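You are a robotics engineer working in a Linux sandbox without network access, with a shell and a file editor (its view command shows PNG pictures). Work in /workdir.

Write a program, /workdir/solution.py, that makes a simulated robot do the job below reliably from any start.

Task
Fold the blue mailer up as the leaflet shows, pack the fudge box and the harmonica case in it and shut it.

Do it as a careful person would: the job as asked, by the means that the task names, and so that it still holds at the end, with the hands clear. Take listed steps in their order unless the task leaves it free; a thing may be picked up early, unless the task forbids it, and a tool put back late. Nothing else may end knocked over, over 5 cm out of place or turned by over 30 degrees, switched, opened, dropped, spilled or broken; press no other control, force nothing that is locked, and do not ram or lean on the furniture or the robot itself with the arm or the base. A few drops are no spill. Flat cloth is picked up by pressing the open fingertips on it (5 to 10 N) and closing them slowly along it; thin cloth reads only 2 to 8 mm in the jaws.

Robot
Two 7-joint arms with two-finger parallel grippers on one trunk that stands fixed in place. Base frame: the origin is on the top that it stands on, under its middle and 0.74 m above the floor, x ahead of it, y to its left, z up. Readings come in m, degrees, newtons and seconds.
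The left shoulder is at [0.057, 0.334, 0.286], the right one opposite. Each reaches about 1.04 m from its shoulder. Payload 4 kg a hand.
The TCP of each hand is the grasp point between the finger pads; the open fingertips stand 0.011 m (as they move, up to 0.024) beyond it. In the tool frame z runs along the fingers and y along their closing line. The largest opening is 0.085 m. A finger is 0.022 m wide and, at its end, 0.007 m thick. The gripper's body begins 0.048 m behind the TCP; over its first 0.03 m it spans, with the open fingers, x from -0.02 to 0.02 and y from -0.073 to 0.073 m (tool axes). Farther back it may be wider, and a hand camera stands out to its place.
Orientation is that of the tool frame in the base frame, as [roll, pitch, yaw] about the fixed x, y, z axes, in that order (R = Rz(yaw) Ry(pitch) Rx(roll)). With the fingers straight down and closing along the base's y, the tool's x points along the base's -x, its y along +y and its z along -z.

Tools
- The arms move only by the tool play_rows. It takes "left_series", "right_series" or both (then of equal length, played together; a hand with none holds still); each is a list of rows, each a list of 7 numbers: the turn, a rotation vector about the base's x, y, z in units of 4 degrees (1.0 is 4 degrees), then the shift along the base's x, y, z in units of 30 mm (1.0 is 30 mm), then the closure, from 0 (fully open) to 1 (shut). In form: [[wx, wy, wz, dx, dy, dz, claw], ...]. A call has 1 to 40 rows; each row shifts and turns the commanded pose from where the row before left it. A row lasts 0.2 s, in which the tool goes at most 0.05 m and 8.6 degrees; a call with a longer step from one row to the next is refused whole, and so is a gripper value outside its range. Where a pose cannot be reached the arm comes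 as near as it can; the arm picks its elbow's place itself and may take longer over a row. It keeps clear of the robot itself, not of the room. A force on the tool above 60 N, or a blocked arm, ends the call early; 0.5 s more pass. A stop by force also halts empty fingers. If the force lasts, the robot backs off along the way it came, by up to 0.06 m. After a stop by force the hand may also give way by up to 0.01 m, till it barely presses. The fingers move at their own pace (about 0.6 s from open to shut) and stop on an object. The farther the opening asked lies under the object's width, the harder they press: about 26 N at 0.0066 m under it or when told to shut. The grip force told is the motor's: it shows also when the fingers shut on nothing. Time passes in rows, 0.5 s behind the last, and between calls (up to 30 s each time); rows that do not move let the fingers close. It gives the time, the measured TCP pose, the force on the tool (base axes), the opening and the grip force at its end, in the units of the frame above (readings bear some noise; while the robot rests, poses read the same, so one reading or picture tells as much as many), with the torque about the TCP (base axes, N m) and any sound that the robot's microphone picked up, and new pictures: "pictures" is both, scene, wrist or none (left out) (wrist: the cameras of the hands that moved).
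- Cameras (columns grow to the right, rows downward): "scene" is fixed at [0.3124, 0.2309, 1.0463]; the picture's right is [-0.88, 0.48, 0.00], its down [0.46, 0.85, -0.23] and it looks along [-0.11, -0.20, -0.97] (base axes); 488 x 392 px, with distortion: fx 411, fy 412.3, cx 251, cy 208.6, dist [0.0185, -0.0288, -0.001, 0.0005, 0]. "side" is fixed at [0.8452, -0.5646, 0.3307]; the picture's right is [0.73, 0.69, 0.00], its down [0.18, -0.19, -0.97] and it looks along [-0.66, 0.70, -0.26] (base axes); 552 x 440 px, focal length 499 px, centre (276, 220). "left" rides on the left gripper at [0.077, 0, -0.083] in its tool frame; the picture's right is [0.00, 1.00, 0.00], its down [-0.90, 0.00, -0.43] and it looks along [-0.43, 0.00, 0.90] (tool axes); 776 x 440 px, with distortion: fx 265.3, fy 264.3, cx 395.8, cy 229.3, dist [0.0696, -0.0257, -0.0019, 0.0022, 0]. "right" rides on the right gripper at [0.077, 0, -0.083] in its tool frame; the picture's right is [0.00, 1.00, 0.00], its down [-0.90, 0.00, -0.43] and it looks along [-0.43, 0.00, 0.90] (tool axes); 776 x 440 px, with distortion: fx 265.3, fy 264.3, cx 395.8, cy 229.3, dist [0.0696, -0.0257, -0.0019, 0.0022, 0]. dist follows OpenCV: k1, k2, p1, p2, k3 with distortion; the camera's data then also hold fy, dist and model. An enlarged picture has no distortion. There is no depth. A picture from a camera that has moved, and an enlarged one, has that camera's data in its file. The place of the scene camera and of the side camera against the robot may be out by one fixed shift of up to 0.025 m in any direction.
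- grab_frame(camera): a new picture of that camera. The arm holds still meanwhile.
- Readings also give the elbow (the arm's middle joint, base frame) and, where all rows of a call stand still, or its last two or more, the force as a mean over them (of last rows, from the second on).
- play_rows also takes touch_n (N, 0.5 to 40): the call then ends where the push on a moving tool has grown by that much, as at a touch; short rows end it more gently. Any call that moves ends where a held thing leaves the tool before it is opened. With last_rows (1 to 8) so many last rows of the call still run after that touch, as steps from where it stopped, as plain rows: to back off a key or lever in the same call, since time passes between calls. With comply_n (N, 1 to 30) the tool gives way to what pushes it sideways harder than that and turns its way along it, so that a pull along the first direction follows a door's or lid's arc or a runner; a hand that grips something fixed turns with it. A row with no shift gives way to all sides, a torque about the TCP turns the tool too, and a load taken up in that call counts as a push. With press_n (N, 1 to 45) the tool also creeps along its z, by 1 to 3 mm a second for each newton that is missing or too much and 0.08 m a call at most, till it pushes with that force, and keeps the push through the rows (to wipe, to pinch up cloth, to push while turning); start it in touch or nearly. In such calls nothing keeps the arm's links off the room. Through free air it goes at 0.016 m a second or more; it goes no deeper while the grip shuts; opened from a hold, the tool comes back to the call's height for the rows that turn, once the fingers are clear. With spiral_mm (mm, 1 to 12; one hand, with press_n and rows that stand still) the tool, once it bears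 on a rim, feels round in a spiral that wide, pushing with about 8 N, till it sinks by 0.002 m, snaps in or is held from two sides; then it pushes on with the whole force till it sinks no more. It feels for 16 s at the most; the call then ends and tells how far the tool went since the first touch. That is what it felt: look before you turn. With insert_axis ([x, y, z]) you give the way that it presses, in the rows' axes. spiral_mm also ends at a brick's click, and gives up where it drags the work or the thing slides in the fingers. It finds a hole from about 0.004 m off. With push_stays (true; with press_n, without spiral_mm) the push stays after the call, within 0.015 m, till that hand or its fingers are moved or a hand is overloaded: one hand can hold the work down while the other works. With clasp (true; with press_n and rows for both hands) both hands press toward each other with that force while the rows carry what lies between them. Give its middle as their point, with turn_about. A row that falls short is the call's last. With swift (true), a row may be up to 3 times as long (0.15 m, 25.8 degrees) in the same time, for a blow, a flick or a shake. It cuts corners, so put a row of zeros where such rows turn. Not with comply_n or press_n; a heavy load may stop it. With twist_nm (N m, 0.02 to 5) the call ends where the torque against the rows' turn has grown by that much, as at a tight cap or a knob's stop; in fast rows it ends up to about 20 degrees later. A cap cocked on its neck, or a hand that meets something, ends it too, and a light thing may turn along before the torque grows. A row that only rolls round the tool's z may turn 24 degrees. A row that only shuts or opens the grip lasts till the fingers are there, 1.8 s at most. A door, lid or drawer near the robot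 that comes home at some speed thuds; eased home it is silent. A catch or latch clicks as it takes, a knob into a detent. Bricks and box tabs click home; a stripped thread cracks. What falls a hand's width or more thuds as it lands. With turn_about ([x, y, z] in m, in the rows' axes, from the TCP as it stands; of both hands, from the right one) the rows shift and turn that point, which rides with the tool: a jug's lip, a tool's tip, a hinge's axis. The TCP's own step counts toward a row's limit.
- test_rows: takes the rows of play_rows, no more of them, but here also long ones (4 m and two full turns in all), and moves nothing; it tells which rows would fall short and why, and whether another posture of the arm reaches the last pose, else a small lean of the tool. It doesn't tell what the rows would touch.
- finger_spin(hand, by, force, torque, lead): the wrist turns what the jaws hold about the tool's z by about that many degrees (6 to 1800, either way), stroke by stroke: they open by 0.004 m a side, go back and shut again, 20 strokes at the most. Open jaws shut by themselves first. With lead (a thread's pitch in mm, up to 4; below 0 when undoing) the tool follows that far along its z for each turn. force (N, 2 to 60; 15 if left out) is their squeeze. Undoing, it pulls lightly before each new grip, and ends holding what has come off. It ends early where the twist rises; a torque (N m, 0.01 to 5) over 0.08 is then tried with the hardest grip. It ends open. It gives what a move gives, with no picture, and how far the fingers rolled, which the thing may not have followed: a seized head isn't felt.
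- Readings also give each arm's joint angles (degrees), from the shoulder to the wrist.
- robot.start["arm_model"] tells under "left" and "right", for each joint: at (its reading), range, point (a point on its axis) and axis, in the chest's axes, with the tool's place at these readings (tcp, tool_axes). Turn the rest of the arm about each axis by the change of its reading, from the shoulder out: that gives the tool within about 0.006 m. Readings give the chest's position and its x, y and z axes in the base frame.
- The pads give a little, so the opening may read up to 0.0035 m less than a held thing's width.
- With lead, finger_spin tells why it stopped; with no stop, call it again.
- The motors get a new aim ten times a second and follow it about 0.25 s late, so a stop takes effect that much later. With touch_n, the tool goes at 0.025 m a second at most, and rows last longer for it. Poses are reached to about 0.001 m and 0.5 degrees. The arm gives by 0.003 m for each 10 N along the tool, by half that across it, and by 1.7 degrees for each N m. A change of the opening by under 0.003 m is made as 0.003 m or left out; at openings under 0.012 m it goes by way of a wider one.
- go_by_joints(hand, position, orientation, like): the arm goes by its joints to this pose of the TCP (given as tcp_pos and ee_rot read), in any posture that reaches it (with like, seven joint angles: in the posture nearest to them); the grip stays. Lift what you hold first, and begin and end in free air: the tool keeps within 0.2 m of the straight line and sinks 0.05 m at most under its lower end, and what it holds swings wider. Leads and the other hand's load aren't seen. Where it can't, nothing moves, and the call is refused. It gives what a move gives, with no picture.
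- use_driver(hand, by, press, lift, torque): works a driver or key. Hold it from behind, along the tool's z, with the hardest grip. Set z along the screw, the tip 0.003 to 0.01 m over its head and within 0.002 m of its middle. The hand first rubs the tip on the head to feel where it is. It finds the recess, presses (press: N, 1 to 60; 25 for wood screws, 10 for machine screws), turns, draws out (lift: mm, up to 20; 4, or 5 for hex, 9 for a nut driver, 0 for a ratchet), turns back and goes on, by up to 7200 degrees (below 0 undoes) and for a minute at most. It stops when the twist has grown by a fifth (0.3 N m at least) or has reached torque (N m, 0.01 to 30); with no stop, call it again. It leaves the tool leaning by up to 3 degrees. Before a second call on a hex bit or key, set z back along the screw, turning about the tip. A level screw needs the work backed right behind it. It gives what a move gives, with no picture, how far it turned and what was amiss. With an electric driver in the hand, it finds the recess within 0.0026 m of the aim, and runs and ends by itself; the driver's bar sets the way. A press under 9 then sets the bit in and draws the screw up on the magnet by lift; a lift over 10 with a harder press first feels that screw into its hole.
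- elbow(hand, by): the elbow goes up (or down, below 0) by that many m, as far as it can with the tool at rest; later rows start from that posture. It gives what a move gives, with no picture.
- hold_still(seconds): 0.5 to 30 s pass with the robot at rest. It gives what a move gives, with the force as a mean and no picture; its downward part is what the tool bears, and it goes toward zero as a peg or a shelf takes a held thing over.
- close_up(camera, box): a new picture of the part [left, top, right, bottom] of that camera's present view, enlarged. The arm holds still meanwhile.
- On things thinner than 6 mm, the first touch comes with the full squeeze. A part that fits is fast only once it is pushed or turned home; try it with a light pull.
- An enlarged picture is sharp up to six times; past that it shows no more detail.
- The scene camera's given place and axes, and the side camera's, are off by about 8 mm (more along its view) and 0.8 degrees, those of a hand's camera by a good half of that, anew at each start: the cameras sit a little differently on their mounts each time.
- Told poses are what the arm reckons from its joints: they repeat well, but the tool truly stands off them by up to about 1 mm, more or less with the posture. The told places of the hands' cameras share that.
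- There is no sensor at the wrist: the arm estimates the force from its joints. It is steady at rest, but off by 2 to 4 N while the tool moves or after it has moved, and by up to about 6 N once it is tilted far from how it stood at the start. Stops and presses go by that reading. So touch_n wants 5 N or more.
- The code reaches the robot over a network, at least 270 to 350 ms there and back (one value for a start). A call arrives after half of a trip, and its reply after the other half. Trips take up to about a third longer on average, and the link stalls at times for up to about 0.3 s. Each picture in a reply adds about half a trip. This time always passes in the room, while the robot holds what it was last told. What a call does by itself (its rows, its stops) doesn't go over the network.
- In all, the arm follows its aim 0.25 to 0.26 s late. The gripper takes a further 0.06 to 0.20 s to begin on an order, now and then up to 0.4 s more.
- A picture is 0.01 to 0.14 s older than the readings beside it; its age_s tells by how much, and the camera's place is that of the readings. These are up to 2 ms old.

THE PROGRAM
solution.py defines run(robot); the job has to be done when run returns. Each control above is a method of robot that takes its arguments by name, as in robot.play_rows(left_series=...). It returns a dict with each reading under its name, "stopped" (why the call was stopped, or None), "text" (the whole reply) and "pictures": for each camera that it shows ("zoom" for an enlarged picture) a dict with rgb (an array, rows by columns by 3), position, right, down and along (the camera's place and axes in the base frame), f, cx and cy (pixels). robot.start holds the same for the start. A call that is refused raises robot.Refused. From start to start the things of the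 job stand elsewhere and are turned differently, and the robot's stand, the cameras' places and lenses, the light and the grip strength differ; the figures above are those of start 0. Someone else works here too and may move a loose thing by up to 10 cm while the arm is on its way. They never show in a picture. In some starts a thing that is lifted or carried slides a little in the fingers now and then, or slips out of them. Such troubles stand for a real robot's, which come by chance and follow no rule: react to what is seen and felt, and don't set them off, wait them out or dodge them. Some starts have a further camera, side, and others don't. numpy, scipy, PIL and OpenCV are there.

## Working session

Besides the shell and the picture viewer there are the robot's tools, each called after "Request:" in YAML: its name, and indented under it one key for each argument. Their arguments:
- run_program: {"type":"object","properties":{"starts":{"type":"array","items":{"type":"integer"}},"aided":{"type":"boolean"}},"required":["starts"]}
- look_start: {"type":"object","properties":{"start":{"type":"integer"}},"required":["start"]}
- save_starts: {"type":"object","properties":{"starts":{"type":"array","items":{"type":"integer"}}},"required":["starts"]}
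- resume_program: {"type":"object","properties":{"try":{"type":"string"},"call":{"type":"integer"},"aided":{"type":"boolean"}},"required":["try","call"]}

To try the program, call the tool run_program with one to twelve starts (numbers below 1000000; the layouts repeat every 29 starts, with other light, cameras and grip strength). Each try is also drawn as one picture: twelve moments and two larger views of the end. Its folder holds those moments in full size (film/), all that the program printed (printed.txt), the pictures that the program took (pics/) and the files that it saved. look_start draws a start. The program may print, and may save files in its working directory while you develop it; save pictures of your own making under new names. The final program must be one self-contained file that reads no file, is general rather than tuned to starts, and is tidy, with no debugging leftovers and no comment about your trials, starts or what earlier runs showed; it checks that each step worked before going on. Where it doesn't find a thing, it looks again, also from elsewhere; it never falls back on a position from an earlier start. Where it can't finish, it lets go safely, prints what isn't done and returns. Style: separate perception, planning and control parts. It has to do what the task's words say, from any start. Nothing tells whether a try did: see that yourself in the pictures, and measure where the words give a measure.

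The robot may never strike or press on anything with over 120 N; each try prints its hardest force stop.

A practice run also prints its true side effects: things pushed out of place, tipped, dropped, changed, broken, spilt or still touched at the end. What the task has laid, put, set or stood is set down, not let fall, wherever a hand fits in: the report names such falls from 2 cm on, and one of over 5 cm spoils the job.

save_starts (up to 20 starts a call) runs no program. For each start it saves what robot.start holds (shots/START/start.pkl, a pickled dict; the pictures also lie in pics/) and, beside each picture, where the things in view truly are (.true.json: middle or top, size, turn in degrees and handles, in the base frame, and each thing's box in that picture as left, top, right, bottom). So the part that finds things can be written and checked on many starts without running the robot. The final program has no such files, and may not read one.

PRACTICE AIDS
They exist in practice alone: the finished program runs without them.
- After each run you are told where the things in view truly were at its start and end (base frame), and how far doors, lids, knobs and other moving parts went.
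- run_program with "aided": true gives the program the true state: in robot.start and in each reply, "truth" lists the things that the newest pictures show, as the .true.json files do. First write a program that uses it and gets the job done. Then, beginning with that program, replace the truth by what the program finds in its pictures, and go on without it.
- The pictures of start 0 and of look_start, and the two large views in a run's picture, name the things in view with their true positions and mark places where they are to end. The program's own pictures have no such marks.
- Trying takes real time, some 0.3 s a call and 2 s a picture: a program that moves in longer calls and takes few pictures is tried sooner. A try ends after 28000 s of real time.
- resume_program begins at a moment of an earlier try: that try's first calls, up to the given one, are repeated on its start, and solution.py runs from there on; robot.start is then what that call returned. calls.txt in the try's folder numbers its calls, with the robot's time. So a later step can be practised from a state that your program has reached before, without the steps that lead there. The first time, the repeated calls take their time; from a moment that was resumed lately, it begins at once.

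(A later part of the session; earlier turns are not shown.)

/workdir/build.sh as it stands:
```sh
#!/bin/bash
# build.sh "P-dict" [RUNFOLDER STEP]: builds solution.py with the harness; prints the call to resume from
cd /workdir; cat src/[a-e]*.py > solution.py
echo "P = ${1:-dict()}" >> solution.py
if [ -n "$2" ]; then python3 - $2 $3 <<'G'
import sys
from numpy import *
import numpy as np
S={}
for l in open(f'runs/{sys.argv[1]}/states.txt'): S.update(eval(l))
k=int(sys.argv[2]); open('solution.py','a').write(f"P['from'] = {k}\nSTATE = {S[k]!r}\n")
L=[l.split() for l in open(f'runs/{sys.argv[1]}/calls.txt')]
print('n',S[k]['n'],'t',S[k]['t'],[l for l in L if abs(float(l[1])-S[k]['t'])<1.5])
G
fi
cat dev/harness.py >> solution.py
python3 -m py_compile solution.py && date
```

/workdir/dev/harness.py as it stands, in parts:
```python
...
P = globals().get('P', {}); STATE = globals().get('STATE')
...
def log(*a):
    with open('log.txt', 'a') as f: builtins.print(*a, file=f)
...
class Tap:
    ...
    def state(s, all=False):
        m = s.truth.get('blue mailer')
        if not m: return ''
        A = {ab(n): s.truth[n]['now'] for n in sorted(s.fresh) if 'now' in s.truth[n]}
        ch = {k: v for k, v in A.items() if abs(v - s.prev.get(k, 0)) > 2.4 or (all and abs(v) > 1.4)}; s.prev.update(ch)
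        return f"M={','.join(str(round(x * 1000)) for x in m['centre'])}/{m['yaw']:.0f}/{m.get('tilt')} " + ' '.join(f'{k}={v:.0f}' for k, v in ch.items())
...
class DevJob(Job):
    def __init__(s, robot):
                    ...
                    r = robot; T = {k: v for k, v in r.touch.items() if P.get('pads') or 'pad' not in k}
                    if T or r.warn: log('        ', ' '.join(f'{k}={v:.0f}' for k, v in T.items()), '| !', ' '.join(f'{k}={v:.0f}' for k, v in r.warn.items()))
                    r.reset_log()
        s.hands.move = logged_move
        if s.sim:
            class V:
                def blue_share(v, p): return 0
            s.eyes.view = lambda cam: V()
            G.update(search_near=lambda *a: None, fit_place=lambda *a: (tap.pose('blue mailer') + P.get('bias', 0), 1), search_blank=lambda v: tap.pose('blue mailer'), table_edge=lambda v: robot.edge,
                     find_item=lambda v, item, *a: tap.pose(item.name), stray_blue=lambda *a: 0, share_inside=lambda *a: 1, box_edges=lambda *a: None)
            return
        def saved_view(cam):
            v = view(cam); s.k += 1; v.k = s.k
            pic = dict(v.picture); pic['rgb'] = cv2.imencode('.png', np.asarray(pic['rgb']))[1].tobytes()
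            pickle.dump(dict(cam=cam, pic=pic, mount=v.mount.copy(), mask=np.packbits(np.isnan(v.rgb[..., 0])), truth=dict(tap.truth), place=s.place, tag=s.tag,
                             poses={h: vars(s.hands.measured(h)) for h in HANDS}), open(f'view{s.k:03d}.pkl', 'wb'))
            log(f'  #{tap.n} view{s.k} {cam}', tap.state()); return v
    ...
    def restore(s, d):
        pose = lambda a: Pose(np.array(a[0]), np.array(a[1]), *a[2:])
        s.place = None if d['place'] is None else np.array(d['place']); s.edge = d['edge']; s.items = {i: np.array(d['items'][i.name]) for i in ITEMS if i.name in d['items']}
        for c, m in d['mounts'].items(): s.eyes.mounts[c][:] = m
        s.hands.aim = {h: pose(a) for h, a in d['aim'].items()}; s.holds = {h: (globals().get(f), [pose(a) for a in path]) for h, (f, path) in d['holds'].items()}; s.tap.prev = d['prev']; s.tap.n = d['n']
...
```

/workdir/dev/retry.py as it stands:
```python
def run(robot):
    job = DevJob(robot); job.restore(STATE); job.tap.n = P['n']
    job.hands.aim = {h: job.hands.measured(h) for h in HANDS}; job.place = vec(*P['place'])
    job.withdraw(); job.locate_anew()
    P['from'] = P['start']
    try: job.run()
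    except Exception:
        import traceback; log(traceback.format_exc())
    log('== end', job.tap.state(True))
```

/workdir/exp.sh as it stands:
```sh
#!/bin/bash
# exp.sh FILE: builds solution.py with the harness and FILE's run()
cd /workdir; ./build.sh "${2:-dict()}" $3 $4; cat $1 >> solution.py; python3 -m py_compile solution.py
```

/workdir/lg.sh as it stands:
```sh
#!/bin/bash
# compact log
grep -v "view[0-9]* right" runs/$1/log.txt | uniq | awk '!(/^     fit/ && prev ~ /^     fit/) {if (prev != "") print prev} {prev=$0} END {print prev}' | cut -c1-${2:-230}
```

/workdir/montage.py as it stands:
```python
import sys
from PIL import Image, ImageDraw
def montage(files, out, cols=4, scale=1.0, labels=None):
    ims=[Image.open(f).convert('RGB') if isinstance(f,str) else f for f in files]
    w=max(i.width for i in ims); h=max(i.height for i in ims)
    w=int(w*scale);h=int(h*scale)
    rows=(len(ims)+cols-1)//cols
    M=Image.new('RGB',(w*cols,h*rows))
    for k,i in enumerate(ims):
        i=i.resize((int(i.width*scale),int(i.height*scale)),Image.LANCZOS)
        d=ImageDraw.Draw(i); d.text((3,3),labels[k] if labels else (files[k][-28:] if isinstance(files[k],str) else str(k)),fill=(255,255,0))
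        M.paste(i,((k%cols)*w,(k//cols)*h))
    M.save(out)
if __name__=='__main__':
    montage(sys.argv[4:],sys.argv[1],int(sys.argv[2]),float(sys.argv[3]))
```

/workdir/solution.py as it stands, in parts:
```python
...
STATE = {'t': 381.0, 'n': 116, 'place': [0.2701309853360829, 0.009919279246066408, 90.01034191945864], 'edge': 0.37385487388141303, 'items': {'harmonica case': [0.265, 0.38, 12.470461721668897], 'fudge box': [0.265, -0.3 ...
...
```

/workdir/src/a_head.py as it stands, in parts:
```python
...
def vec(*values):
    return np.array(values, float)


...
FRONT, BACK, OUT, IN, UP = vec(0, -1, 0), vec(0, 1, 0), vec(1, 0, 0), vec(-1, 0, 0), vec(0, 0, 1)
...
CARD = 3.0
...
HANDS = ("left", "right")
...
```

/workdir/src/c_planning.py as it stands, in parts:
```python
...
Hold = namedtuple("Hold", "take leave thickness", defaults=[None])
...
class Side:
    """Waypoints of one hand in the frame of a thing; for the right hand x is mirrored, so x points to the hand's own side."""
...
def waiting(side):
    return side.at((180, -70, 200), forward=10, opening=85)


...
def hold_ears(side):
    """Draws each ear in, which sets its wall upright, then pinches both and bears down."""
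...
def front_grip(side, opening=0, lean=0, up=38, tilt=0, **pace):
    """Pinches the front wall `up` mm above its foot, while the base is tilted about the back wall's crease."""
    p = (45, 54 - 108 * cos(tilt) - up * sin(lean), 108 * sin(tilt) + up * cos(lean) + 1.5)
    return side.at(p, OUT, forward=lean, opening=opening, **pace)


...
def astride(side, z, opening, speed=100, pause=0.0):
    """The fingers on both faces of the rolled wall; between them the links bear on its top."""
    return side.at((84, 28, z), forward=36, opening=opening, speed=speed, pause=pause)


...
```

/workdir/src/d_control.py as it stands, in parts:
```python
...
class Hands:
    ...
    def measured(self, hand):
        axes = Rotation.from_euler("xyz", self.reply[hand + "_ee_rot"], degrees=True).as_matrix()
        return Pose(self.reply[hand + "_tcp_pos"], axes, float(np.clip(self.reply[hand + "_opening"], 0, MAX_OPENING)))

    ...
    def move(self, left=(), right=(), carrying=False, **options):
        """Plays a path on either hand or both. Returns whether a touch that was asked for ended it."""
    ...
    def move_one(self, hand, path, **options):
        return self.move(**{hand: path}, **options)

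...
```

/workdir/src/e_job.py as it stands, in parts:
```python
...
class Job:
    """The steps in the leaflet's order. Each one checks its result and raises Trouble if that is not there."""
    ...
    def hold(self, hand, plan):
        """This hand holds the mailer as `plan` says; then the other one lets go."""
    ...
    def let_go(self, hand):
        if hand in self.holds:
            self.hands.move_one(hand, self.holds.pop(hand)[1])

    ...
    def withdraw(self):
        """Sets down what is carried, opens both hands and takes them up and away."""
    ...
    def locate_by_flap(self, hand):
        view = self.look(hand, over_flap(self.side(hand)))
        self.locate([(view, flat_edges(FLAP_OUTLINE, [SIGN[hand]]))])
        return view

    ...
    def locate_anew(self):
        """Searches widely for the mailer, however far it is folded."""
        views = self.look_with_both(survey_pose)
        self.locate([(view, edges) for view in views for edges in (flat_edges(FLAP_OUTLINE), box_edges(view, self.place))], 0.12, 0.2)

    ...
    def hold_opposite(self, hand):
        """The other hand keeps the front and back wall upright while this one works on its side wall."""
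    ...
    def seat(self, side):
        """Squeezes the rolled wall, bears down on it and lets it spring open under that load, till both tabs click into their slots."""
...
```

View /workdir/runs/057_start68/film.png

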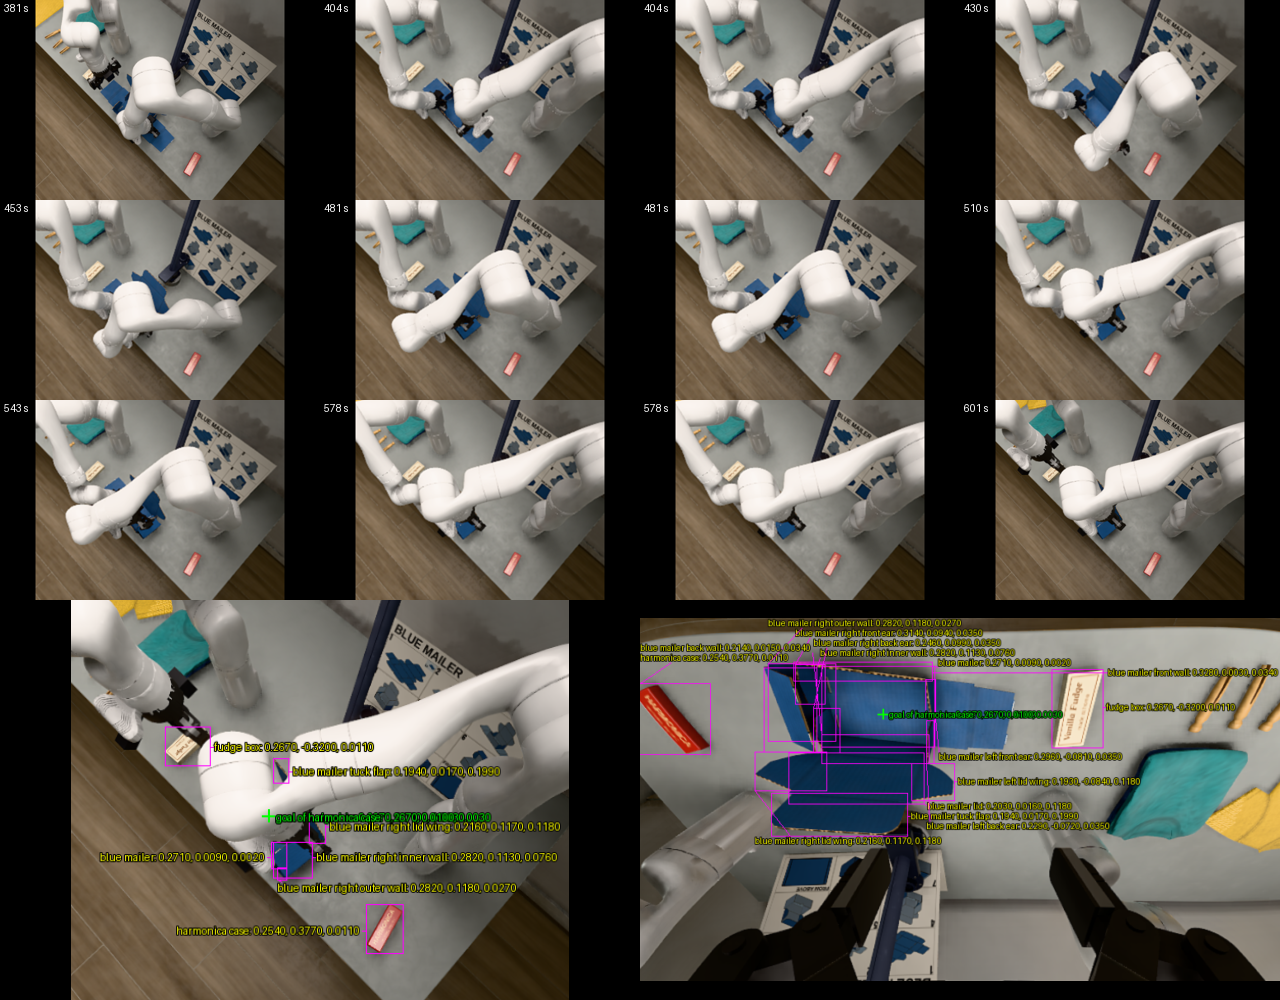

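```bash
cd /workdir && cat > dev/retry2.py <<'E'
def roll_side_wall(side):
    def at(x, z, opening, y=28, forward=36, speed=60, pause=0.0):
        return side.at((x, y, z), forward=forward, opening=opening, finger=IN, speed=speed, pause=pause)
    return [at(180, 135, 30, 0, 15, 200), at(170, 82, 30, 10, speed=200), at(130, 82, 45), at(100, 82, 60), at(80, 79, 65),
            at(62, 74, 65, pause=0.8), at(59, 68, 65), at(58, 58, 65, pause=0.8), at(58, 54, 32, speed=30, pause=0.4), at(58, 40, 32, speed=40),
            at(60, 27, 30, speed=40, pause=0.8), astride(side, 22, 16, 20), astride(side, 14, 16, 20)]
def roll_side(self, hand):
    self.hold_opposite(hand)
    side = self.side(hand)
    for k, p in enumerate(roll_side_wall(side)): self.hands.move_one(hand, [p])
    self.seat(side)
Job.roll_side = roll_side
E
cat dev/retry.py >> dev/retry2.py; ./exp.sh dev/retry2.py "dict(live=1,moves=1,n=131,start=8,to=10,tries=3,place=(.2655,.0099,86.8))" 055_start68 7
```

```text
n 116 t 381.0 [['115', '381.0', 's', 'play_rows'], ['116', '381.3', 's', 'grab_frame']]
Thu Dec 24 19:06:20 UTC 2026
```

Request:
resume_program:
  try: "055_start68"
  call: 139
  aided: true

```text
start 68: the program ran to its end; ended at 705 s after 73 calls; force stops 3, the hardest at 68 N; side effects: gift box right inner is still touched; picture: runs/058_start68/film.png
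truly, at the start (base frame, m): blue mailer middle [0.257, 0.104, 0.002], turned 83.0 degrees; fudge box middle [0.096, -0.209, 0.011], turned 55.0 degrees; blue mailer inside top [0.253, 0.104, 0.003], turned 83.0 degrees; harmonica case middle [0.18, 0.355, 0.011], turned 180.0 degrees; blue mailer left front ear middle [0.328, -0.015, 0.002], turned to -0.0 degrees (shut 90.0, open 0.0); blue mailer front wall middle [0.342, 0.093, 0.002], turned to 0.0 degrees (shut 90.0, open 0.0); blue mailer left outer wall middle [0.242, -0.017, 0.002], turned to -0.0 degrees (shut 90.0, open 0.0); blue mailer left wall top middle [0.237, -0.052, 0.002], turned to 0.0 degrees (shut 90.0, open 0.0); blue mailer right front ear middle [0.355, 0.201, 0.002], turned to -0.0 degrees (shut 90.0, open 0.0); blue mailer left inner wall middle [0.233, -0.087, 0.002], turned to 0.0 degrees (shut 90.0, open 0.0); blue mailer right inner wall middle [0.281, 0.294, 0.002], turned to 0.0 degrees (shut 90.0, open 0.0); blue mailer left back ear middle [0.159, 0.006, 0.002], turned to 0.0 degrees (shut 90.0, open 0.0); blue mailer back wall middle [0.171, 0.114, 0.002], turned to -0.0 degrees (shut 90.0, open 0.0); blue mailer right outer wall middle [0.272, 0.224, 0.002], turned to -0.0 degrees (shut 90.0, open 0.0); blue mailer right wall top middle [0.276, 0.259, 0.002], turned to 0.0 degrees (shut 90.0, open 0.0); blue mailer right back ear middle [0.186, 0.222, 0.002], turned to 0.0 degrees (shut 90.0, open 0.0)
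truly, at the end (base frame, m): blue mailer middle [0.279, 0.01, 0.002], turned 83.0 degrees; fudge box middle [0.267, -0.32, 0.011], turned 4.0 degrees; blue mailer inside top [0.275, 0.01, 0.003], turned 83.0 degrees; harmonica case middle [0.254, 0.377, 0.011], turned -168.0 degrees; blue mailer right inner wall middle [0.288, 0.084, 0.068], turned to 91.2 degrees (shut 90.0, open 0.0); blue mailer right back ear middle [0.255, 0.1, 0.035], turned to 86.3 degrees (shut 90.0, open 0.0); blue mailer right outer wall middle [0.29, 0.107, 0.033], turned to 73.8 degrees (shut 90.0, open 0.0); blue mailer right lid wing middle [0.225, 0.118, 0.118], turned to 7.2 degrees (shut 90.0, open 0.0); blue mailer right front ear middle [0.322, 0.092, 0.035], turned to 86.6 degrees (shut 90.0, open 0.0); blue mailer lid middle [0.21, 0.018, 0.118], turned to -1.3 degrees (shut 90.0, open 0.0); blue mailer back wall middle [0.221, 0.017, 0.034], turned to 83.1 degrees (shut 90.0, open 0.0); blue mailer front wall middle [0.336, 0.003, 0.034], turned to 84.0 degrees (shut 90.0, open 0.0); blue mailer tuck flap middle [0.199, 0.02, 0.198], turned to 0.8 degrees (shut 90.0, open 0.0); blue mailer left back ear middle [0.235, -0.071, 0.035], turned to 88.1 degrees (shut 90.0, open 0.0); blue mailer left front ear middle [0.302, -0.081, 0.035], turned to 83.4 degrees (shut 90.0, open 0.0); blue mailer left lid wing middle [0.198, -0.082, 0.118], turned to -0.2 degrees (shut 90.0, open 0.0)
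truly, parts that move: blue mailer left front ear turns from 90 (shut) to 0 (open) degrees: -0 at the start, -0 to 91 on the way, 83.4 at the end; blue mailer front wall turns from 90 (shut) to 0 (open) degrees: 0 at the start, 0 to 91.4 on the way, 84 at the end; blue mailer left outer wall turns from 90 (shut) to 0 (open) degrees: -0 at the start, -0 to 0.7 on the way, 0.5 at the end; blue mailer left wall top turns from 90 (shut) to 0 (open) degrees: 0 at the start, 0 to 0.3 on the way, 0.2 at the end; blue mailer right front ear turns from 90 (shut) to 0 (open) degrees: -0 at the start, -0 to 137.2 on the way, 86.6 at the end; blue mailer left inner wall turns from 90 (shut) to 0 (open) degrees: 0 at the start, 0 to 0.4 on the way, 0.3 at the end; blue mailer right inner wall turns from 90 (shut) to 0 (open) degrees: 0 at the start, 0 to 117.8 on the way, 91.2 at the end; blue mailer left back ear turns from 90 (shut) to 0 (open) degrees: 0 at the start, 0 to 91 on the way, 88.1 at the end
```

```bash
cd /workdir && ./lg.sh 058_start68 200
```

```text
  #132 t=481 L l[-1,0,-4]w53.2 r[-3,2,3]w3.2 M=269,15,2/85/0 BW=68 FW=91 RIW=72 RLW=5 RWT=26
  #134 t=487 R l[0,0,-1]w85.2 r[-2,1,-2]w28.0 M=269,15,2/85/0 FW=84
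  #137 view1 left M=269,15,2/85/0 RBE=83 ROW=51
     fit (269.9,12.9,84.2) share 0.32 err(0.9,-2.1,-0.8)
== 8 rolling in the left side wall #138 t=490
     fit (269.1,14.4,84.4) share 0.98 err(0.1,-0.6,-0.6)
  #142 t=526 R l[0,0,-1]w85.2 r[-4,-3,48]w2.8 M=270,15,2/83/0 BW=74 LFE=91
  #144 t=530 L l[-1,1,0]w30.0 r[-5,-2,46]w2.8 M=270,15,2/83/0 
  #145 t=531 L l[2,4,1]w45.2 r[-3,-2,50]w2.8 M=270,15,2/83/0 RIW=74 RWT=30
  #146 t=532 L l[-4,5,6]w62.4 r[-4,-2,46]w2.8 M=270,15,2/83/0 RBE=96 RFE=85 ROW=65 RWT=38
  #147 t=534 L l[-6,3,8]w68.8 r[-5,-2,47]w2.8 M=270,15,2/83/0 RBE=108 RIW=71 ROW=76
  #148 t=536 L l[-6,4,10]w69.6 r[-4,-2,50]w2.8 M=270,15,2/83/0 RBE=92 RFE=90 RIW=73 ROW=90 RWT=41
  #149 t=537 L l[-8,5,12]w70.0 r[-3,-2,48]w2.8 M=270,15,2/83/0 RIW=76 RWT=48
  #150 t=539 L l[-8,3,10]w71.2 r[-5,-2,46]w2.8 M=271,15,2/82/0 RBE=94 RWT=57
  #151 t=541 L l[-5,6,12]w40.8 r[-4,-2,48]w3.2 M=271,15,2/82/0 RIW=80
  #152 t=542 L l[-8,7,47]w41.6 r[-4,-2,48]w3.2 M=271,15,1/82/0 RBE=97 RFE=98
   #153 play_rows: stopped in row 3 (left hand): the force on the tool passed its limit at 65 N (the readings are from after the stop); the commanded pose is now the measured one
  #153 t=544 L l[-2,1,8]w41.2 r[-1,-1,2]w2.8 M=270,14,2/83/0 LBE=90 RBE=93 RFE=90 RIW=86 RWT=42
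PRINT Trouble in rolling in the left side wall: stopped in row 3 (left hand): the force on the tool passed its limit at 65 N (the readings are from after the stop)
  #154 t=558 L l[1,-1,-3]w66.8 r[-3,1,2]w2.8 M=268,15,2/84/0 RIW=72
  #156 t=564 R l[0,-1,-1]w85.2 r[-2,1,-2]w28.0 M=268,12,2/84/0 LBE=88 LFE=83
  #159 view4 left M=268,12,2/84/0 RBE=84 RFE=82 ROW=52 RWT=31
     fit (267.9,11.3,83.8) share 0.98 err(-0.1,-0.7,-0.2)
  #164 t=594 R l[-1,-1,-2]w85.2 r[-4,-1,28]w3.2 M=270,12,2/84/0 BW=87 FW=87 LFE=90
  #166 t=597 L l[-1,1,-1]w30.4 r[-4,-1,29]w3.2 M=270,12,2/84/0 
  #167 t=599 L l[1,2,-1]w45.6 r[-4,-1,29]w3.2 M=270,12,2/84/0 
  #168 t=600 L l[0,2,0]w60.4 r[-4,-1,29]w3.2 M=270,12,2/84/0 RFE=84 RIW=76 ROW=55
  #169 t=601 L l[0,3,-1]w65.6 r[-4,-1,29]w3.2 M=270,12,2/84/0 RIW=82 ROW=60 RWT=34
  #170 t=604 L l[1,4,3]w66.0 r[-5,0,27]w3.2 M=270,12,2/84/0 RBE=89 RFE=93 ROW=63
  #171 t=604 L l[-2,1,10]w67.2 r[-4,-2,30]w3.2 M=270,12,2/84/0 RIW=86 RWT=32
  #172 t=606 L l[-7,-4,25]w70.0 r[-4,-2,30]w2.8 M=270,12,2/84/0 RIW=95 RWT=23
  #173 t=609 L l[-6,9,27]w54.0 r[-4,-1,28]w2.8 M=270,12,2/84/0 RFE=131 RIW=105 ROW=80 RWT=9
  #174 t=610 L l[-14,0,40]w61.6 r[-4,-1,28]w2.8 M=270,12,2/84/0 RFE=137 RIW=109 ROW=83 RWT=5
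  #175 t=612 L l[-10,6,23]w60.0 r[-4,0,29]w2.8 M=271,12,2/84/0 FW=91 RIW=92 RWT=22
  #176 t=614 L l[-12,-8,32]w60.0 r[-4,0,29]w2.8 M=271,12,2/84/0 RFE=134 RIW=86 RWT=29
  #177 t=615 L l[-13,-5,50]w60.4 r[-4,0,29]w3.2 M=271,12,1/84/0 
  #178 t=627 L l[-11,-2,48]w60.0 r[-4,0,29]w3.2 M=272,12,1/83/0 RFE=116
   #179 play_rows: stopped in row 3 (left hand): the force on the tool passed its limit at 60 N (the readings are from after the stop); the commanded pose is now the measured one
  #179 t=628 L l[0,1,7]w55.2 r[-4,-1,0]w2.8 M=271,11,2/84/0 RFE=113 RIW=93 RWT=26
PRINT Trouble in rolling in the left side wall: stopped in row 3 (left hand): the force on the tool passed its limit at 60 N (the readings are from after the stop)
  #180 t=643 L l[-1,1,-5]w80.4 r[-4,1,2]w2.8 M=271,12,2/84/0 RIW=72
  #182 t=649 R l[-1,0,-2]w83.2 r[-4,1,-1]w28.0 M=271,11,2/84/0 BW=83 FW=84 LFE=83
  #185 view7 left M=271,11,2/84/0 RBE=86 RFE=82 ROW=51
     fit (271.0,10.8,83.6) share 0.94 err(0.0,-0.2,-0.4)
  #190 t=679 R l[-1,0,-2]w83.2 r[-2,-3,25]w3.2 M=278,11,2/84/0 BW=89 FW=87 LBE=91 LFE=90
  #192 t=682 L l[1,1,0]w30.4 r[-3,-2,24]w3.2 M=278,11,2/84/0 
  #193 t=684 L l[0,2,0]w44.8 r[-2,-3,26]w3.2 M=278,11,2/84/0 
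  #194 t=685 L l[2,2,-1]w59.6 r[-2,-2,25]w3.2 M=278,11,2/84/0 RFE=86 RIW=80 ROW=62
  #195 t=686 L l[0,3,-1]w65.6 r[-2,-2,25]w3.2 M=278,11,2/84/0 RIW=85 ROW=66 RWT=29
  #196 t=688 L l[0,2,1]w65.6 r[-2,-2,25]w3.2 M=278,11,2/84/0 RIW=88 ROW=69
  #197 t=689 L l[-2,2,10]w66.8 r[-2,-2,25]w3.2 M=278,11,2/84/0 RIW=93 RWT=25
  #198 t=691 L l[-6,-7,23]w68.8 r[-3,-2,25]w3.2 M=278,11,2/84/0 RIW=101 RWT=17
  #199 t=693 L l[-4,7,31]w44.8 r[-3,-2,24]w3.2 M=278,11,2/84/0 RBE=121 RFE=89 RIW=113 ROW=83 RWT=3
  #200 t=695 L l[1,8,56]w42.0 r[-3,-2,24]w3.2 M=278,11,1/84/0 lid=-3 RIW=116 RWT=-0
   #201 play_rows: stopped in row 2 (left hand): the force on the tool passed its limit at 68 N (the readings are from after the stop); the commanded pose is now the measured one
  #201 t=696 L l[0,4,3]w40.0 r[-1,-2,1]w3.2 M=278,10,2/84/0 RLW=7
PRINT Trouble in rolling in the left side wall: stopped in row 2 (left hand): the force on the tool passed its limit at 68 N (the readings are from after the stop)
   #202 play_rows: left hand out of reach, approached as far as the arm can: row 1 (row 1: the arm can't take that pose from this posture; short by 0.0 m and 4.0 degrees)
  #202 t=699 L l[0,1,-1]w48.0 r[-3,0,1]w2.8 M=279,11,2/83/0 RBE=89 RIW=94 RWT=18
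PRINT Trouble in withdrawing the left hand: out of reach
  #203 t=703 R l[0,1,-1]w65.2 r[-2,0,0]w28.0 M=279,10,2/83/0 BW=83 FW=84 LBE=88 RBE=86 RIW=91 ROW=74
PRINT Not done: rolling in the left side wall, raising the right side wall, rolling in the right side wall.
== end M=279,10,2/83/0 BW=83 FW=84 LBE=88 LFE=83 RBE=86 RFE=87 RIW=91 RLW=7 ROW=74 RWT=20
```

```bash
cd /workdir && cat rep/go2.py; ls rep; ls rep/st* | head -30
```

```text
"""python3 go2.py [from=k] [to=k] [name=x] [layout=n] [p_key=v] [simkey=v]: runs the job on the replica; states are saved as st/NAME_k.pkl."""
import sys,os,glob,pickle,time,json
sys.path[:0]=['/workdir/rep','/workdir']; os.chdir('/workdir/rep'); os.makedirs('st',exist_ok=True)
from sim import Sim
from montage import montage
from PIL import Image
kw=dict(a.split('=',1) for a in sys.argv[1:]); name=kw.pop('name','a'); load=kw.pop('load',name); cols=int(kw.pop('cols',4)); erect=kw.pop('erect',None)
P={k[2:]:eval(v) for k,v in kw.items() if k.startswith('p_')}; P.setdefault('tries',1)
for k in ('from','to'):
    if k in kw: P[k]=int(kw.pop(k))
args={}
if 'layout' in kw:
    n=int(kw.pop('layout')); T={}
    for f in glob.glob(f'/workdir/shots/{n}/pics/000_*.true.json'): T.update({x['name']:x for x in json.load(open(f))['things']})
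    g=lambda k:(*T[k]['centre'][:2],T[k]['yaw']); args=dict(pose=g('blue mailer'),fudge=g('fudge box'),harm=g('harmonica case'),edge=0.235 if n==21 else 0.30 if n in (4,6,11,13,15,16) else 0.36)
args.update({k:eval(v) for k,v in kw.items() if not k.startswith('p_')})
s=Sim(**args); st=pickle.load(open(f'st/{load}_{P["from"]}.pkl','rb')) if P.get('from') and not erect else None
if st: s.load(st[0])
g={'P':P}; exec(compile(''.join(open(f).read() for f in sorted(glob.glob('/workdir/src/[a-e]*.py'))+['/workdir/dev/harness.py']),'prog','exec'),g)
g['log']=print; t=time.time(); job=g['DevJob'](s)
job.saver=lambda k: pickle.dump((s.save(),job.dump()),open(f'st/{name}_{k}.pkl','wb'))
if st: job.restore(st[1])
if erect:
    import numpy as np
    for n in s.names:
        if n[1:] in ('FE', 'BE', 'OW', 'WT', 'IW') or n in ('FW', 'BW', 'lid'):
            i = s.names.index(n); a = -12 if n=='lid' else 88 if len(n) == 2 else 90; s.d.qpos[s.qa[i]] = np.radians(a); s.set[i] = a - 3; s.peak[i] = 145 if a>0 else 30
    s.latched = {'R': True, 'L': True}; s.crease(0); s.steps(1000); job.tap.hold_still(seconds=0.1); job.take_stock(); job.hands.move(*([g['waiting'](job.side(h))] for h in g['HANDS']))
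try: job.run()
finally:
    if job.shots: montage([Image.fromarray(i) for _,i in job.shots],'/workdir/v/a.png',cols,1.0,[t for t,_ in job.shots])
print('wall %.0fs'%(time.time()-t))
go.py
go2.py
k1.pkl
k2.pkl
k3.pkl
k4.pkl
k5.pkl
k5i.pkl
k6.pkl
k7.pkl
kin.py
sim.py
st
a_1.pkl
a_2.pkl
a_3.pkl
a_4.pkl
a_5.pkl
a_6.pkl
a_7.pkl
a_8.pkl
e_10.pkl
e_11.pkl
e_12.pkl
e_13.pkl
e_14.pkl
e_15.pkl
e_16.pkl
```

```bash
cd /workdir && python3 - <<'E'
s=open('rep/go2.py').read()
s=s.replace("+['/workdir/dev/harness.py']","+['/workdir/dev/harness.py']+[P['extra']]*('extra' in P) if 'extra' in P else sorted(glob.glob('/workdir/src/[a-e]*.py'))+['/workdir/dev/harness.py']")
s=s.replace("for f in sorted(glob.glob('/workdir/src/[a-e]*.py'))+['/workdir/dev/harness.py']+[P['extra']]*('extra' in P) if 'extra' in P else sorted(glob.glob('/workdir/src/[a-e]*.py'))+['/workdir/dev/harness.py']","for f in sorted(glob.glob('/workdir/src/[a-e]*.py'))+['/workdir/dev/harness.py']+([P['extra']] if 'extra' in P else [])")
open('rep/go2.py','w').write(s)
E
grep -n "extra" rep/go2.py | cut -c1-250; time python3 rep/go2.py layout=10 to=7 name=b 2>&1 | tail -22 | cut -c1-200
```

```text
19:g={'P':P}; exec(compile(''.join(open(f).read() for f in sorted(glob.glob('/workdir/src/[a-e]*.py'))+['/workdir/dev/harness.py']+([P['extra']] if 'extra' in P else [])),'prog','exec'),g)
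  #36 t=92 L l[0,0,-1]w49.9 r[0,0,0]w85.0 M=274,-2,2/93/0 
  #37 t=93 L l[0,0,-1]w49.9 r[0,0,0]w85.0 M=274,-2,2/93/0 
  #38 t=96 L l[0,0,0]w72.0 r[0,0,0]w85.0 M=274,-2,2/93/0 
  #39 t=99 L l[0,0,0]w85.0 r[0,0,0]w85.0 M=274,-2,2/93/0 
  #40 t=102 LR l[0,0,0]w85.0 r[0,0,0]w85.0 M=274,-2,2/93/0 
  #41 t=105 LR l[0,0,0]w85.0 r[0,0,0]w85.0 M=274,-2,2/93/0 
  #42 t=108 LR l[0,0,0]w85.0 r[0,0,0]w85.0 M=274,-2,2/93/0 
  #43 t=111 LR l[0,0,0]w85.0 r[0,0,0]w85.0 M=274,-2,2/93/0 
  #44 t=116 LR l[0,0,0]w85.0 r[0,0,0]w85.0 M=274,-2,2/93/0 
  #45 t=123 R l[0,0,0]w85.0 r[-1,0,29]w85.8 M=274,-3,2/93/0 
Traceback (most recent call last):
  File "/workdir/rep/go2.py", line 29, in <module>
    try: job.run()
         ~~~~~~~^^
  File "prog", line 1069, in run
  File "prog", line 1565, in attempt
  File "prog", line 1078, in attempt
  File "prog", line 1219, in lay_ready
  File "prog", line 1229, in hold_blank
  File "prog", line 1141, in locate
  File "prog", line 74, in is_near
TypeError: 'NoneType' object is not subscriptable
real	0m28.108s
user	0m27.807s
sys	0m0.164s
```

```bash
cd /workdir && sed -i "s/search_near=lambda \*a: None/search_near=lambda *a: tap.pose('blue mailer')/" dev/harness.py && time python3 rep/go2.py layout=0 to=7 name=b 2>&1 | tail -12 | cut -c1-200
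cat > dev/rollA.py <<'E'
def lean_roll(side):
    def at(x, z, opening, outward=0, y=28, forward=36, speed=60, pause=0.0):
        return side.at((x, y, z), forward=forward, outward=outward, opening=opening, finger=IN, speed=speed, pause=pause)
    return eval(P['path']) + [at(58, 54, 32, speed=30, pause=0.4), at(58, 40, 32, speed=40),
            at(60, 27, 30, speed=40, pause=0.8), astride(side, 22, 16, 20), astride(side, 14, 16, 20)]
def roll_side(self, hand):
    self.hold_opposite(hand)
    side = Side(self.place + P.get('rb', 0), hand)
    path = lean_roll(side) if 'path' in P else roll_side_wall(side)
    for p in ([[p] for p in path] if P.get('each') else [path]): self.hands.move_one(hand, p)
    self.seat(side)
Job.roll_side = roll_side
E
python3 rep/go2.py layout=0 from=8 to=8 load=b name=c p_extra="'/workdir/dev/rollA.py'" p_each=1 2>&1 | cut -c1-200
```

```text
== 7 raising the left side wall #57 t=253
  #59 t=268 R l[1,0,24]w62.0 r[5,0,25]w2.6 M=273,9,2/89/0 BW=84 FW=66 LBE=90 LFE=66
         r:link+>LFE=3 r:heel+>LBE=9 r:heel->LBE=6 r:heel+>LFE=2 | ! 
  #60 t=270 L l[0,0,0]w85.0 r[4,1,29]w2.6 M=273,9,2/89/0 
         r:link+>LFE=1 | ! 
  #61 t=273 L l[0,0,0]w85.0 r[3,0,29]w2.6 M=272,9,2/89/0 
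         r:link+>LFE=1 | ! 
  #63 t=289 L l[0,-2,0]w2.5 r[1,-1,29]w2.6 M=271,9,2/89/0 RIW=74 ROW=6 RWT=10
         r:link+>LFE=1 r:heel+>LFE=1 | ! 
  #64 t=298 L l[0,0,0]w30.0 r[1,-1,30]w2.6 M=271,9,2/89/0 RIW=31 ROW=46 RWT=1
         r:link+>LFE=1 r:heel+>LFE=2 | ! 
wall 71s
== 8 rolling in the left side wall #64 t=298
  #65 t=299 L l[0,0,0]w30.0 r[0,-1,29]w2.7 M=271,9,2/89/0 
         r:heel+>LFE=1 | ! 
  #66 t=301 L l[0,0,0]w30.0 r[1,-1,29]w2.7 M=271,9,1/89/0 
         r:heel+>LFE=1 | ! 
  #67 t=302 L l[1,2,4]w39.9 r[0,-1,29]w2.6 M=271,9,2/89/0 RIW=44 RWT=4
         r:heel+>LFE=1 l:link+>RIW=3 r:link+>LFE=1 | ! 
  #68 t=304 L l[0,2,0]w54.8 r[0,0,28]w2.6 M=271,9,2/89/0 ROW=69
         r:heel+>LFE=1 l:link+>RIW=2 l:heel+>RIW=1 r:link+>LFE=0 | ! 
  #69 t=305 L l[0,2,1]w64.9 r[0,0,28]w2.6 M=271,9,2/89/0 RIW=50 ROW=81 RWT=7
         r:link+>LFE=0 r:heel+>LFE=1 | ! 
  #70 t=307 L l[0,0,10]w65.5 r[0,-1,29]w2.6 M=271,9,2/89/0 RFE=97 RIW=65 ROW=90 RWT=10
         r:link+>LFE=1 r:heel+>LFE=1 | ! 
  #71 t=308 L l[-2,2,23]w66.1 r[0,-1,30]w2.6 M=271,9,2/89/0 FW=69 RBE=103 RFE=99 RIW=75
         r:link+>LFE=0 r:heel+>LFE=4 | ! 
  #72 t=309 L l[-1,-2,39]w67.7 r[-3,-1,15]w2.7 M=269,10,1/90/0 FW=72 LFE=62 RBE=128 RFE=104 RIW=82 ROW=95
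         r:heel+>LFE=5 r:link+>LFE=1 | ! 
PRINT Trouble in rolling in the left side wall: stopped in row 3 (left hand): the force on the tool passed its limit
  #73 t=313 L l[0,0,0]w85.0 r[-1,-1,1]w2.5 M=270,9,2/89/0 RBE=89 RFE=86 RIW=40 ROW=51 RWT=1
         r:heel+>LFE=5 r:link+>LFE=1 | ! 
  #74 t=314 L l[0,0,0]w85.0 r[-1,-1,2]w2.5 M=270,9,2/89/0 
         r:heel+>LFE=1 | ! 
  #75 t=319 R l[0,0,0]w85.0 r[0,0,0]w27.5 M=273,0,2/88/0 BW=78 LBE=86 LFE=69
         r:heel+>LFE=1 r:link+>LFE=1 | ! 
  #76 t=320 R l[0,0,0]w85.0 r[0,0,0]w85.0 M=273,0,2/88/0 
PRINT Not done: rolling in the left side wall.
wall 5s
real	1m11.729s
user	1m11.687s
sys	0m0.094s
```

```bash
cd /workdir && cat > dev/retry3.py <<'E'
exec(open('/workdir/dev/rollA.py').read()) if 0 else None
def run(robot):
    job = DevJob(robot); job.restore(STATE); job.tap.n = P['n']
    job.hands.aim = {h: job.hands.measured(h) for h in HANDS}; job.place = vec(*P['place'])
    job.withdraw(); job.locate_anew()
    job.hold_opposite('left'); job.let_go('right')
    P['from'] = P['start']
    try: job.run()
    except Exception:
        import traceback; log(traceback.format_exc())
    log('== end', job.tap.state(True))
E
cat dev/rollA.py dev/retry3.py | grep -v "^exec" > dev/tmp.py
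./exp.sh dev/tmp.py "dict(live=1,moves=1,n=131,start=8,to=10,tries=1,each=1,place=(.2655,.0099,86.8),path='[at(150,140,60,20,0,15,200),at(125,100,85,30,10,25,200),at(95,95,85,30),at(62,92,85,30),at(50,87,75,30),at(41,82,65,30,pause=0.6),at(44,74,55,23,speed=40),at(48,66,45,15,speed=40),at(53,60,38,7,speed=40)]')" 055_start68 7
```

```text
n 116 t 381.0 [['115', '381.0', 's', 'play_rows'], ['116', '381.3', 's', 'grab_frame']]
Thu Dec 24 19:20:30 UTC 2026
```

Request:
resume_program:
  try: "055_start68"
  call: 139
  aided: true

```text
start 68: the program ran to its end; ended at 602 s after 32 calls; force stops 1, the hardest at 64 N; side effects: none; picture: runs/059_start68/film.png
truly, at the start (base frame, m): blue mailer middle [0.257, 0.104, 0.002], turned 83.0 degrees; fudge box middle [0.096, -0.209, 0.011], turned 55.0 degrees; blue mailer inside top [0.253, 0.104, 0.003], turned 83.0 degrees; harmonica case middle [0.18, 0.355, 0.011], turned 180.0 degrees; blue mailer left front ear middle [0.328, -0.015, 0.002], turned to -0.0 degrees (shut 90.0, open 0.0); blue mailer front wall middle [0.342, 0.093, 0.002], turned to 0.0 degrees (shut 90.0, open 0.0); blue mailer left outer wall middle [0.242, -0.017, 0.002], turned to -0.0 degrees (shut 90.0, open 0.0); blue mailer left wall top middle [0.237, -0.052, 0.002], turned to 0.0 degrees (shut 90.0, open 0.0); blue mailer right front ear middle [0.355, 0.201, 0.002], turned to -0.0 degrees (shut 90.0, open 0.0); blue mailer left inner wall middle [0.233, -0.087, 0.002], turned to 0.0 degrees (shut 90.0, open 0.0); blue mailer right inner wall middle [0.281, 0.294, 0.002], turned to 0.0 degrees (shut 90.0, open 0.0); blue mailer left back ear middle [0.159, 0.006, 0.002], turned to 0.0 degrees (shut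 90.0, open 0.0); blue mailer back wall middle [0.171, 0.114, 0.002], turned to -0.0 degrees (shut 90.0, open 0.0); blue mailer right outer wall middle [0.272, 0.224, 0.002], turned to -0.0 degrees (shut 90.0, open 0.0); blue mailer right wall top middle [0.276, 0.259, 0.002], turned to 0.0 degrees (shut 90.0, open 0.0); blue mailer right back ear middle [0.186, 0.222, 0.002], turned to 0.0 degrees (shut 90.0, open 0.0)
truly, at the end (base frame, m): blue mailer middle [0.26, 0.005, 0.002], turned 84.0 degrees; fudge box middle [0.267, -0.32, 0.011], turned 4.0 degrees; blue mailer inside top [0.256, 0.005, 0.003], turned 84.0 degrees; harmonica case middle [0.254, 0.377, 0.011], turned -168.0 degrees; blue mailer tuck flap middle [0.172, 0.015, 0.197], turned to 0.9 degrees (shut 90.0, open 0.0); blue mailer right lid wing middle [0.199, 0.113, 0.118], turned to 5.0 degrees (shut 90.0, open 0.0); blue mailer left lid wing middle [0.174, -0.087, 0.117], turned to -0.2 degrees (shut 90.0, open 0.0); blue mailer right inner wall middle [0.271, 0.108, 0.076], turned to 71.6 degrees (shut 90.0, open 0.0); blue mailer lid middle [0.186, 0.013, 0.117], turned to -0.1 degrees (shut 90.0, open 0.0); blue mailer right wall top middle [0.274, 0.134, 0.056], turned to 25.6 degrees (shut 90.0, open 0.0); blue mailer right back ear middle [0.234, 0.095, 0.036], turned to 85.2 degrees (shut 90.0, open 0.0); blue mailer right front ear middle [0.303, 0.089, 0.035], turned to 81.8 degrees (shut 90.0, open 0.0); blue mailer left front ear middle [0.284, -0.086, 0.035], turned to 83.4 degrees (shut 90.0, open 0.0); blue mailer right outer wall middle [0.272, 0.113, 0.027], turned to 51.0 degrees (shut 90.0, open 0.0); blue mailer left back ear middle [0.214, -0.077, 0.036], turned to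 85.0 degrees (shut 90.0, open 0.0); blue mailer back wall middle [0.2, 0.012, 0.034], turned to 80.1 degrees (shut 90.0, open 0.0)
truly, parts that move: blue mailer left front ear turns from 90 (shut) to 0 (open) degrees: -0 at the start, -0 to 92.2 on the way, 83.4 at the end; blue mailer front wall turns from 90 (shut) to 0 (open) degrees: 0 at the start, 0 to 91.4 on the way, 83.2 at the end; blue mailer left outer wall turns from 90 (shut) to 0 (open) degrees: -0 at the start, -0 to 0.7 on the way, -0 at the end; blue mailer left wall top turns from 90 (shut) to 0 (open) degrees: 0 at the start, 0 to 0.5 on the way, 0.4 at the end; blue mailer right front ear turns from 90 (shut) to 0 (open) degrees: -0 at the start, -0 to 89.5 on the way, 81.8 at the end; blue mailer left inner wall turns from 90 (shut) to 0 (open) degrees: 0 at the start, 0 to 0.4 on the way, 0.2 at the end; blue mailer right inner wall turns from 90 (shut) to 0 (open) degrees: 0 at the start, 0 to 114 on the way, 71.6 at the end; blue mailer left back ear turns from 90 (shut) to 0 (open) degrees: 0 at the start, 0 to 92.1 on the way, 85 at the end
```

```bash
cd /workdir && ./lg.sh 059_start68 200
```

```text
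  #132 t=481 L l[0,0,-4]w53.2 r[-3,2,0]w3.2 M=270,15,2/84/0 BW=68 FW=91 RIW=72 RLW=5 RWT=26
  #134 t=487 R l[0,0,-1]w85.2 r[-2,1,-2]w28.0 M=270,14,2/84/0 FW=84
  #137 view1 left M=270,14,2/84/0 ROW=51
     fit (269.8,13.9,84.0) share 1.00 err(-0.2,-0.1,0.0)
  #142 t=525 R l[0,0,-1]w85.2 r[-4,-2,45]w4.8 M=269,11,2/83/0 BW=74 LBE=92 LFE=92
  #143 t=538 R l[0,0,-1]w85.2 r[-3,2,-3]w30.0 M=269,10,2/83/0 LBE=88 LFE=84
== 8 rolling in the left side wall #143 t=538
     fit (269.3,9.8,83.0) share 1.00 err(0.3,-0.2,0.0)
   #147 MOVED blue mailer [0.273, 0.006, 0.002]/84 -> [0.259, 0.007, 0.002]/84/0
  #147 t=563 R l[0,0,-1]w85.2 r[-8,-3,45]w3.2 M=259,7,2/84/0 BW=79 LFE=92 RBE=84 ROW=48
  #148 t=565 L l[0,1,0]w60.8 r[-7,-3,44]w3.2 M=259,7,2/84/0 
  #149 t=567 L l[1,2,0]w85.2 r[-7,-4,46]w3.2 M=259,7,2/84/0 
  #150 t=568 L l[0,4,-2]w85.2 r[-7,-3,45]w2.8 M=259,7,2/84/0 RIW=84 ROW=52 RWT=31
  #151 t=570 L l[1,7,8]w86.0 r[-7,-3,45]w2.8 M=259,7,2/84/0 RBE=126 RFE=86 RIW=82 ROW=73
  #152 t=571 L l[-2,4,11]w78.4 r[-7,-3,44]w2.8 M=259,7,2/84/0 
  #153 t=573 L l[-6,6,14]w70.8 r[-6,-3,44]w2.8 M=259,7,2/84/0 RBE=118 RIW=86 ROW=70 RWT=27
  #154 t=574 L l[-13,7,13]w65.2 r[-6,-3,44]w3.2 M=260,7,2/84/0 RIW=103 RWT=10
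  #155 t=575 L l[-10,10,8]w55.2 r[-5,-4,44]w3.2 M=261,8,2/83/0 RBE=125 RIW=100 ROW=76
  #156 t=576 L l[-9,4,11]w47.2 r[-5,-4,44]w3.2 M=261,8,2/83/0 RIW=92 ROW=82 RWT=19
  #157 t=578 L l[-9,4,21]w43.6 r[-5,-4,45]w3.2 M=261,8,2/83/0 BW=82 RBE=130 RIW=98 ROW=85 RWT=12
  #158 t=579 L l[-10,5,52]w44.8 r[-5,-4,44]w3.2 M=261,8,1/83/0 RBE=132 RFE=89 RIW=101 RWT=9
   #159 play_rows: stopped in row 2 (left hand): the force on the tool passed its limit at 64 N (the readings are from after the stop); the commanded pose is now the measured one
  #159 t=580 L l[1,2,3]w41.2 r[-2,-1,3]w2.8 M=261,7,2/83/0 LBE=86 RBE=91 RIW=92 ROW=88 RWT=22
PRINT Trouble in rolling in the left side wall: stopped in row 2 (left hand): the force on the tool passed its limit at 64 N (the readings are from after the stop)
  #160 t=594 L l[0,0,-2]w66.0 r[-3,0,2]w2.8 M=260,8,2/84/0 RIW=72
  #162 t=600 R l[1,0,-1]w85.2 r[-3,1,-1]w28.0 M=260,5,2/84/0 LFE=83
PRINT Not done: rolling in the left side wall, raising the right side wall, rolling in the right side wall.
== end M=260,5,2/84/0 BW=80 LBE=85 LFE=83 RBE=85 RFE=82 RIW=72 RLW=5 ROW=51 RWT=26
```

```bash
cd /workdir && cat > dev/retry3.py <<'E'
def hold_front_wall(side):
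    down = [front_grip(side, 40, 8, 130), front_grip(side, 40, 8, speed=80, pause=0.8)]
    return Hold(down + [front_grip(side, 0, 2, speed=60, pause=0.6), front_grip(side, 0, 2, 33, speed=30)],
                [front_grip(side, 0, 2, 37)] + down[::-1] + [waiting(side)], CARD)
def run(robot):
    job = DevJob(robot); job.restore(STATE); job.tap.n = P['n']
    job.hands.aim = {h: job.hands.measured(h) for h in HANDS}; job.place = vec(*P['place'])
    job.withdraw(); job.locate_anew()
    job.locate_by_flap('right'); job.hold('left', hold_front_wall); job.locate_by_flap('right')
    h = hold_ears(job.side('right'))
    for k, p in enumerate(h.take): job.hands.move(right=[p])
    job.holds['right'] = hold_ears, h.leave
    P['from'] = P['start']
    try: job.run()
    except Exception:
        import traceback; log(traceback.format_exc())
    log('== end', job.tap.state(True))
E
cat dev/rollA.py dev/retry3.py > dev/tmp.py
./exp.sh dev/tmp.py "dict(live=1,moves=1,n=131,start=8,to=10,tries=1,each=1,place=(.2655,.0099,86.8),path='[at(150,140,60,20,0,15,200),at(125,100,85,30,10,25,200),at(95,95,85,30),at(62,92,85,30),at(50,87,75,30),at(41,82,65,30,pause=0.6),at(44,74,55,23,speed=40),at(48,66,45,15,speed=40),at(53,60,38,7,speed=40)]')" 055_start68 7
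```

```text
n 116 t 381.0 [['115', '381.0', 's', 'play_rows'], ['116', '381.3', 's', 'grab_frame']]
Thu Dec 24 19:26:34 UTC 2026
```

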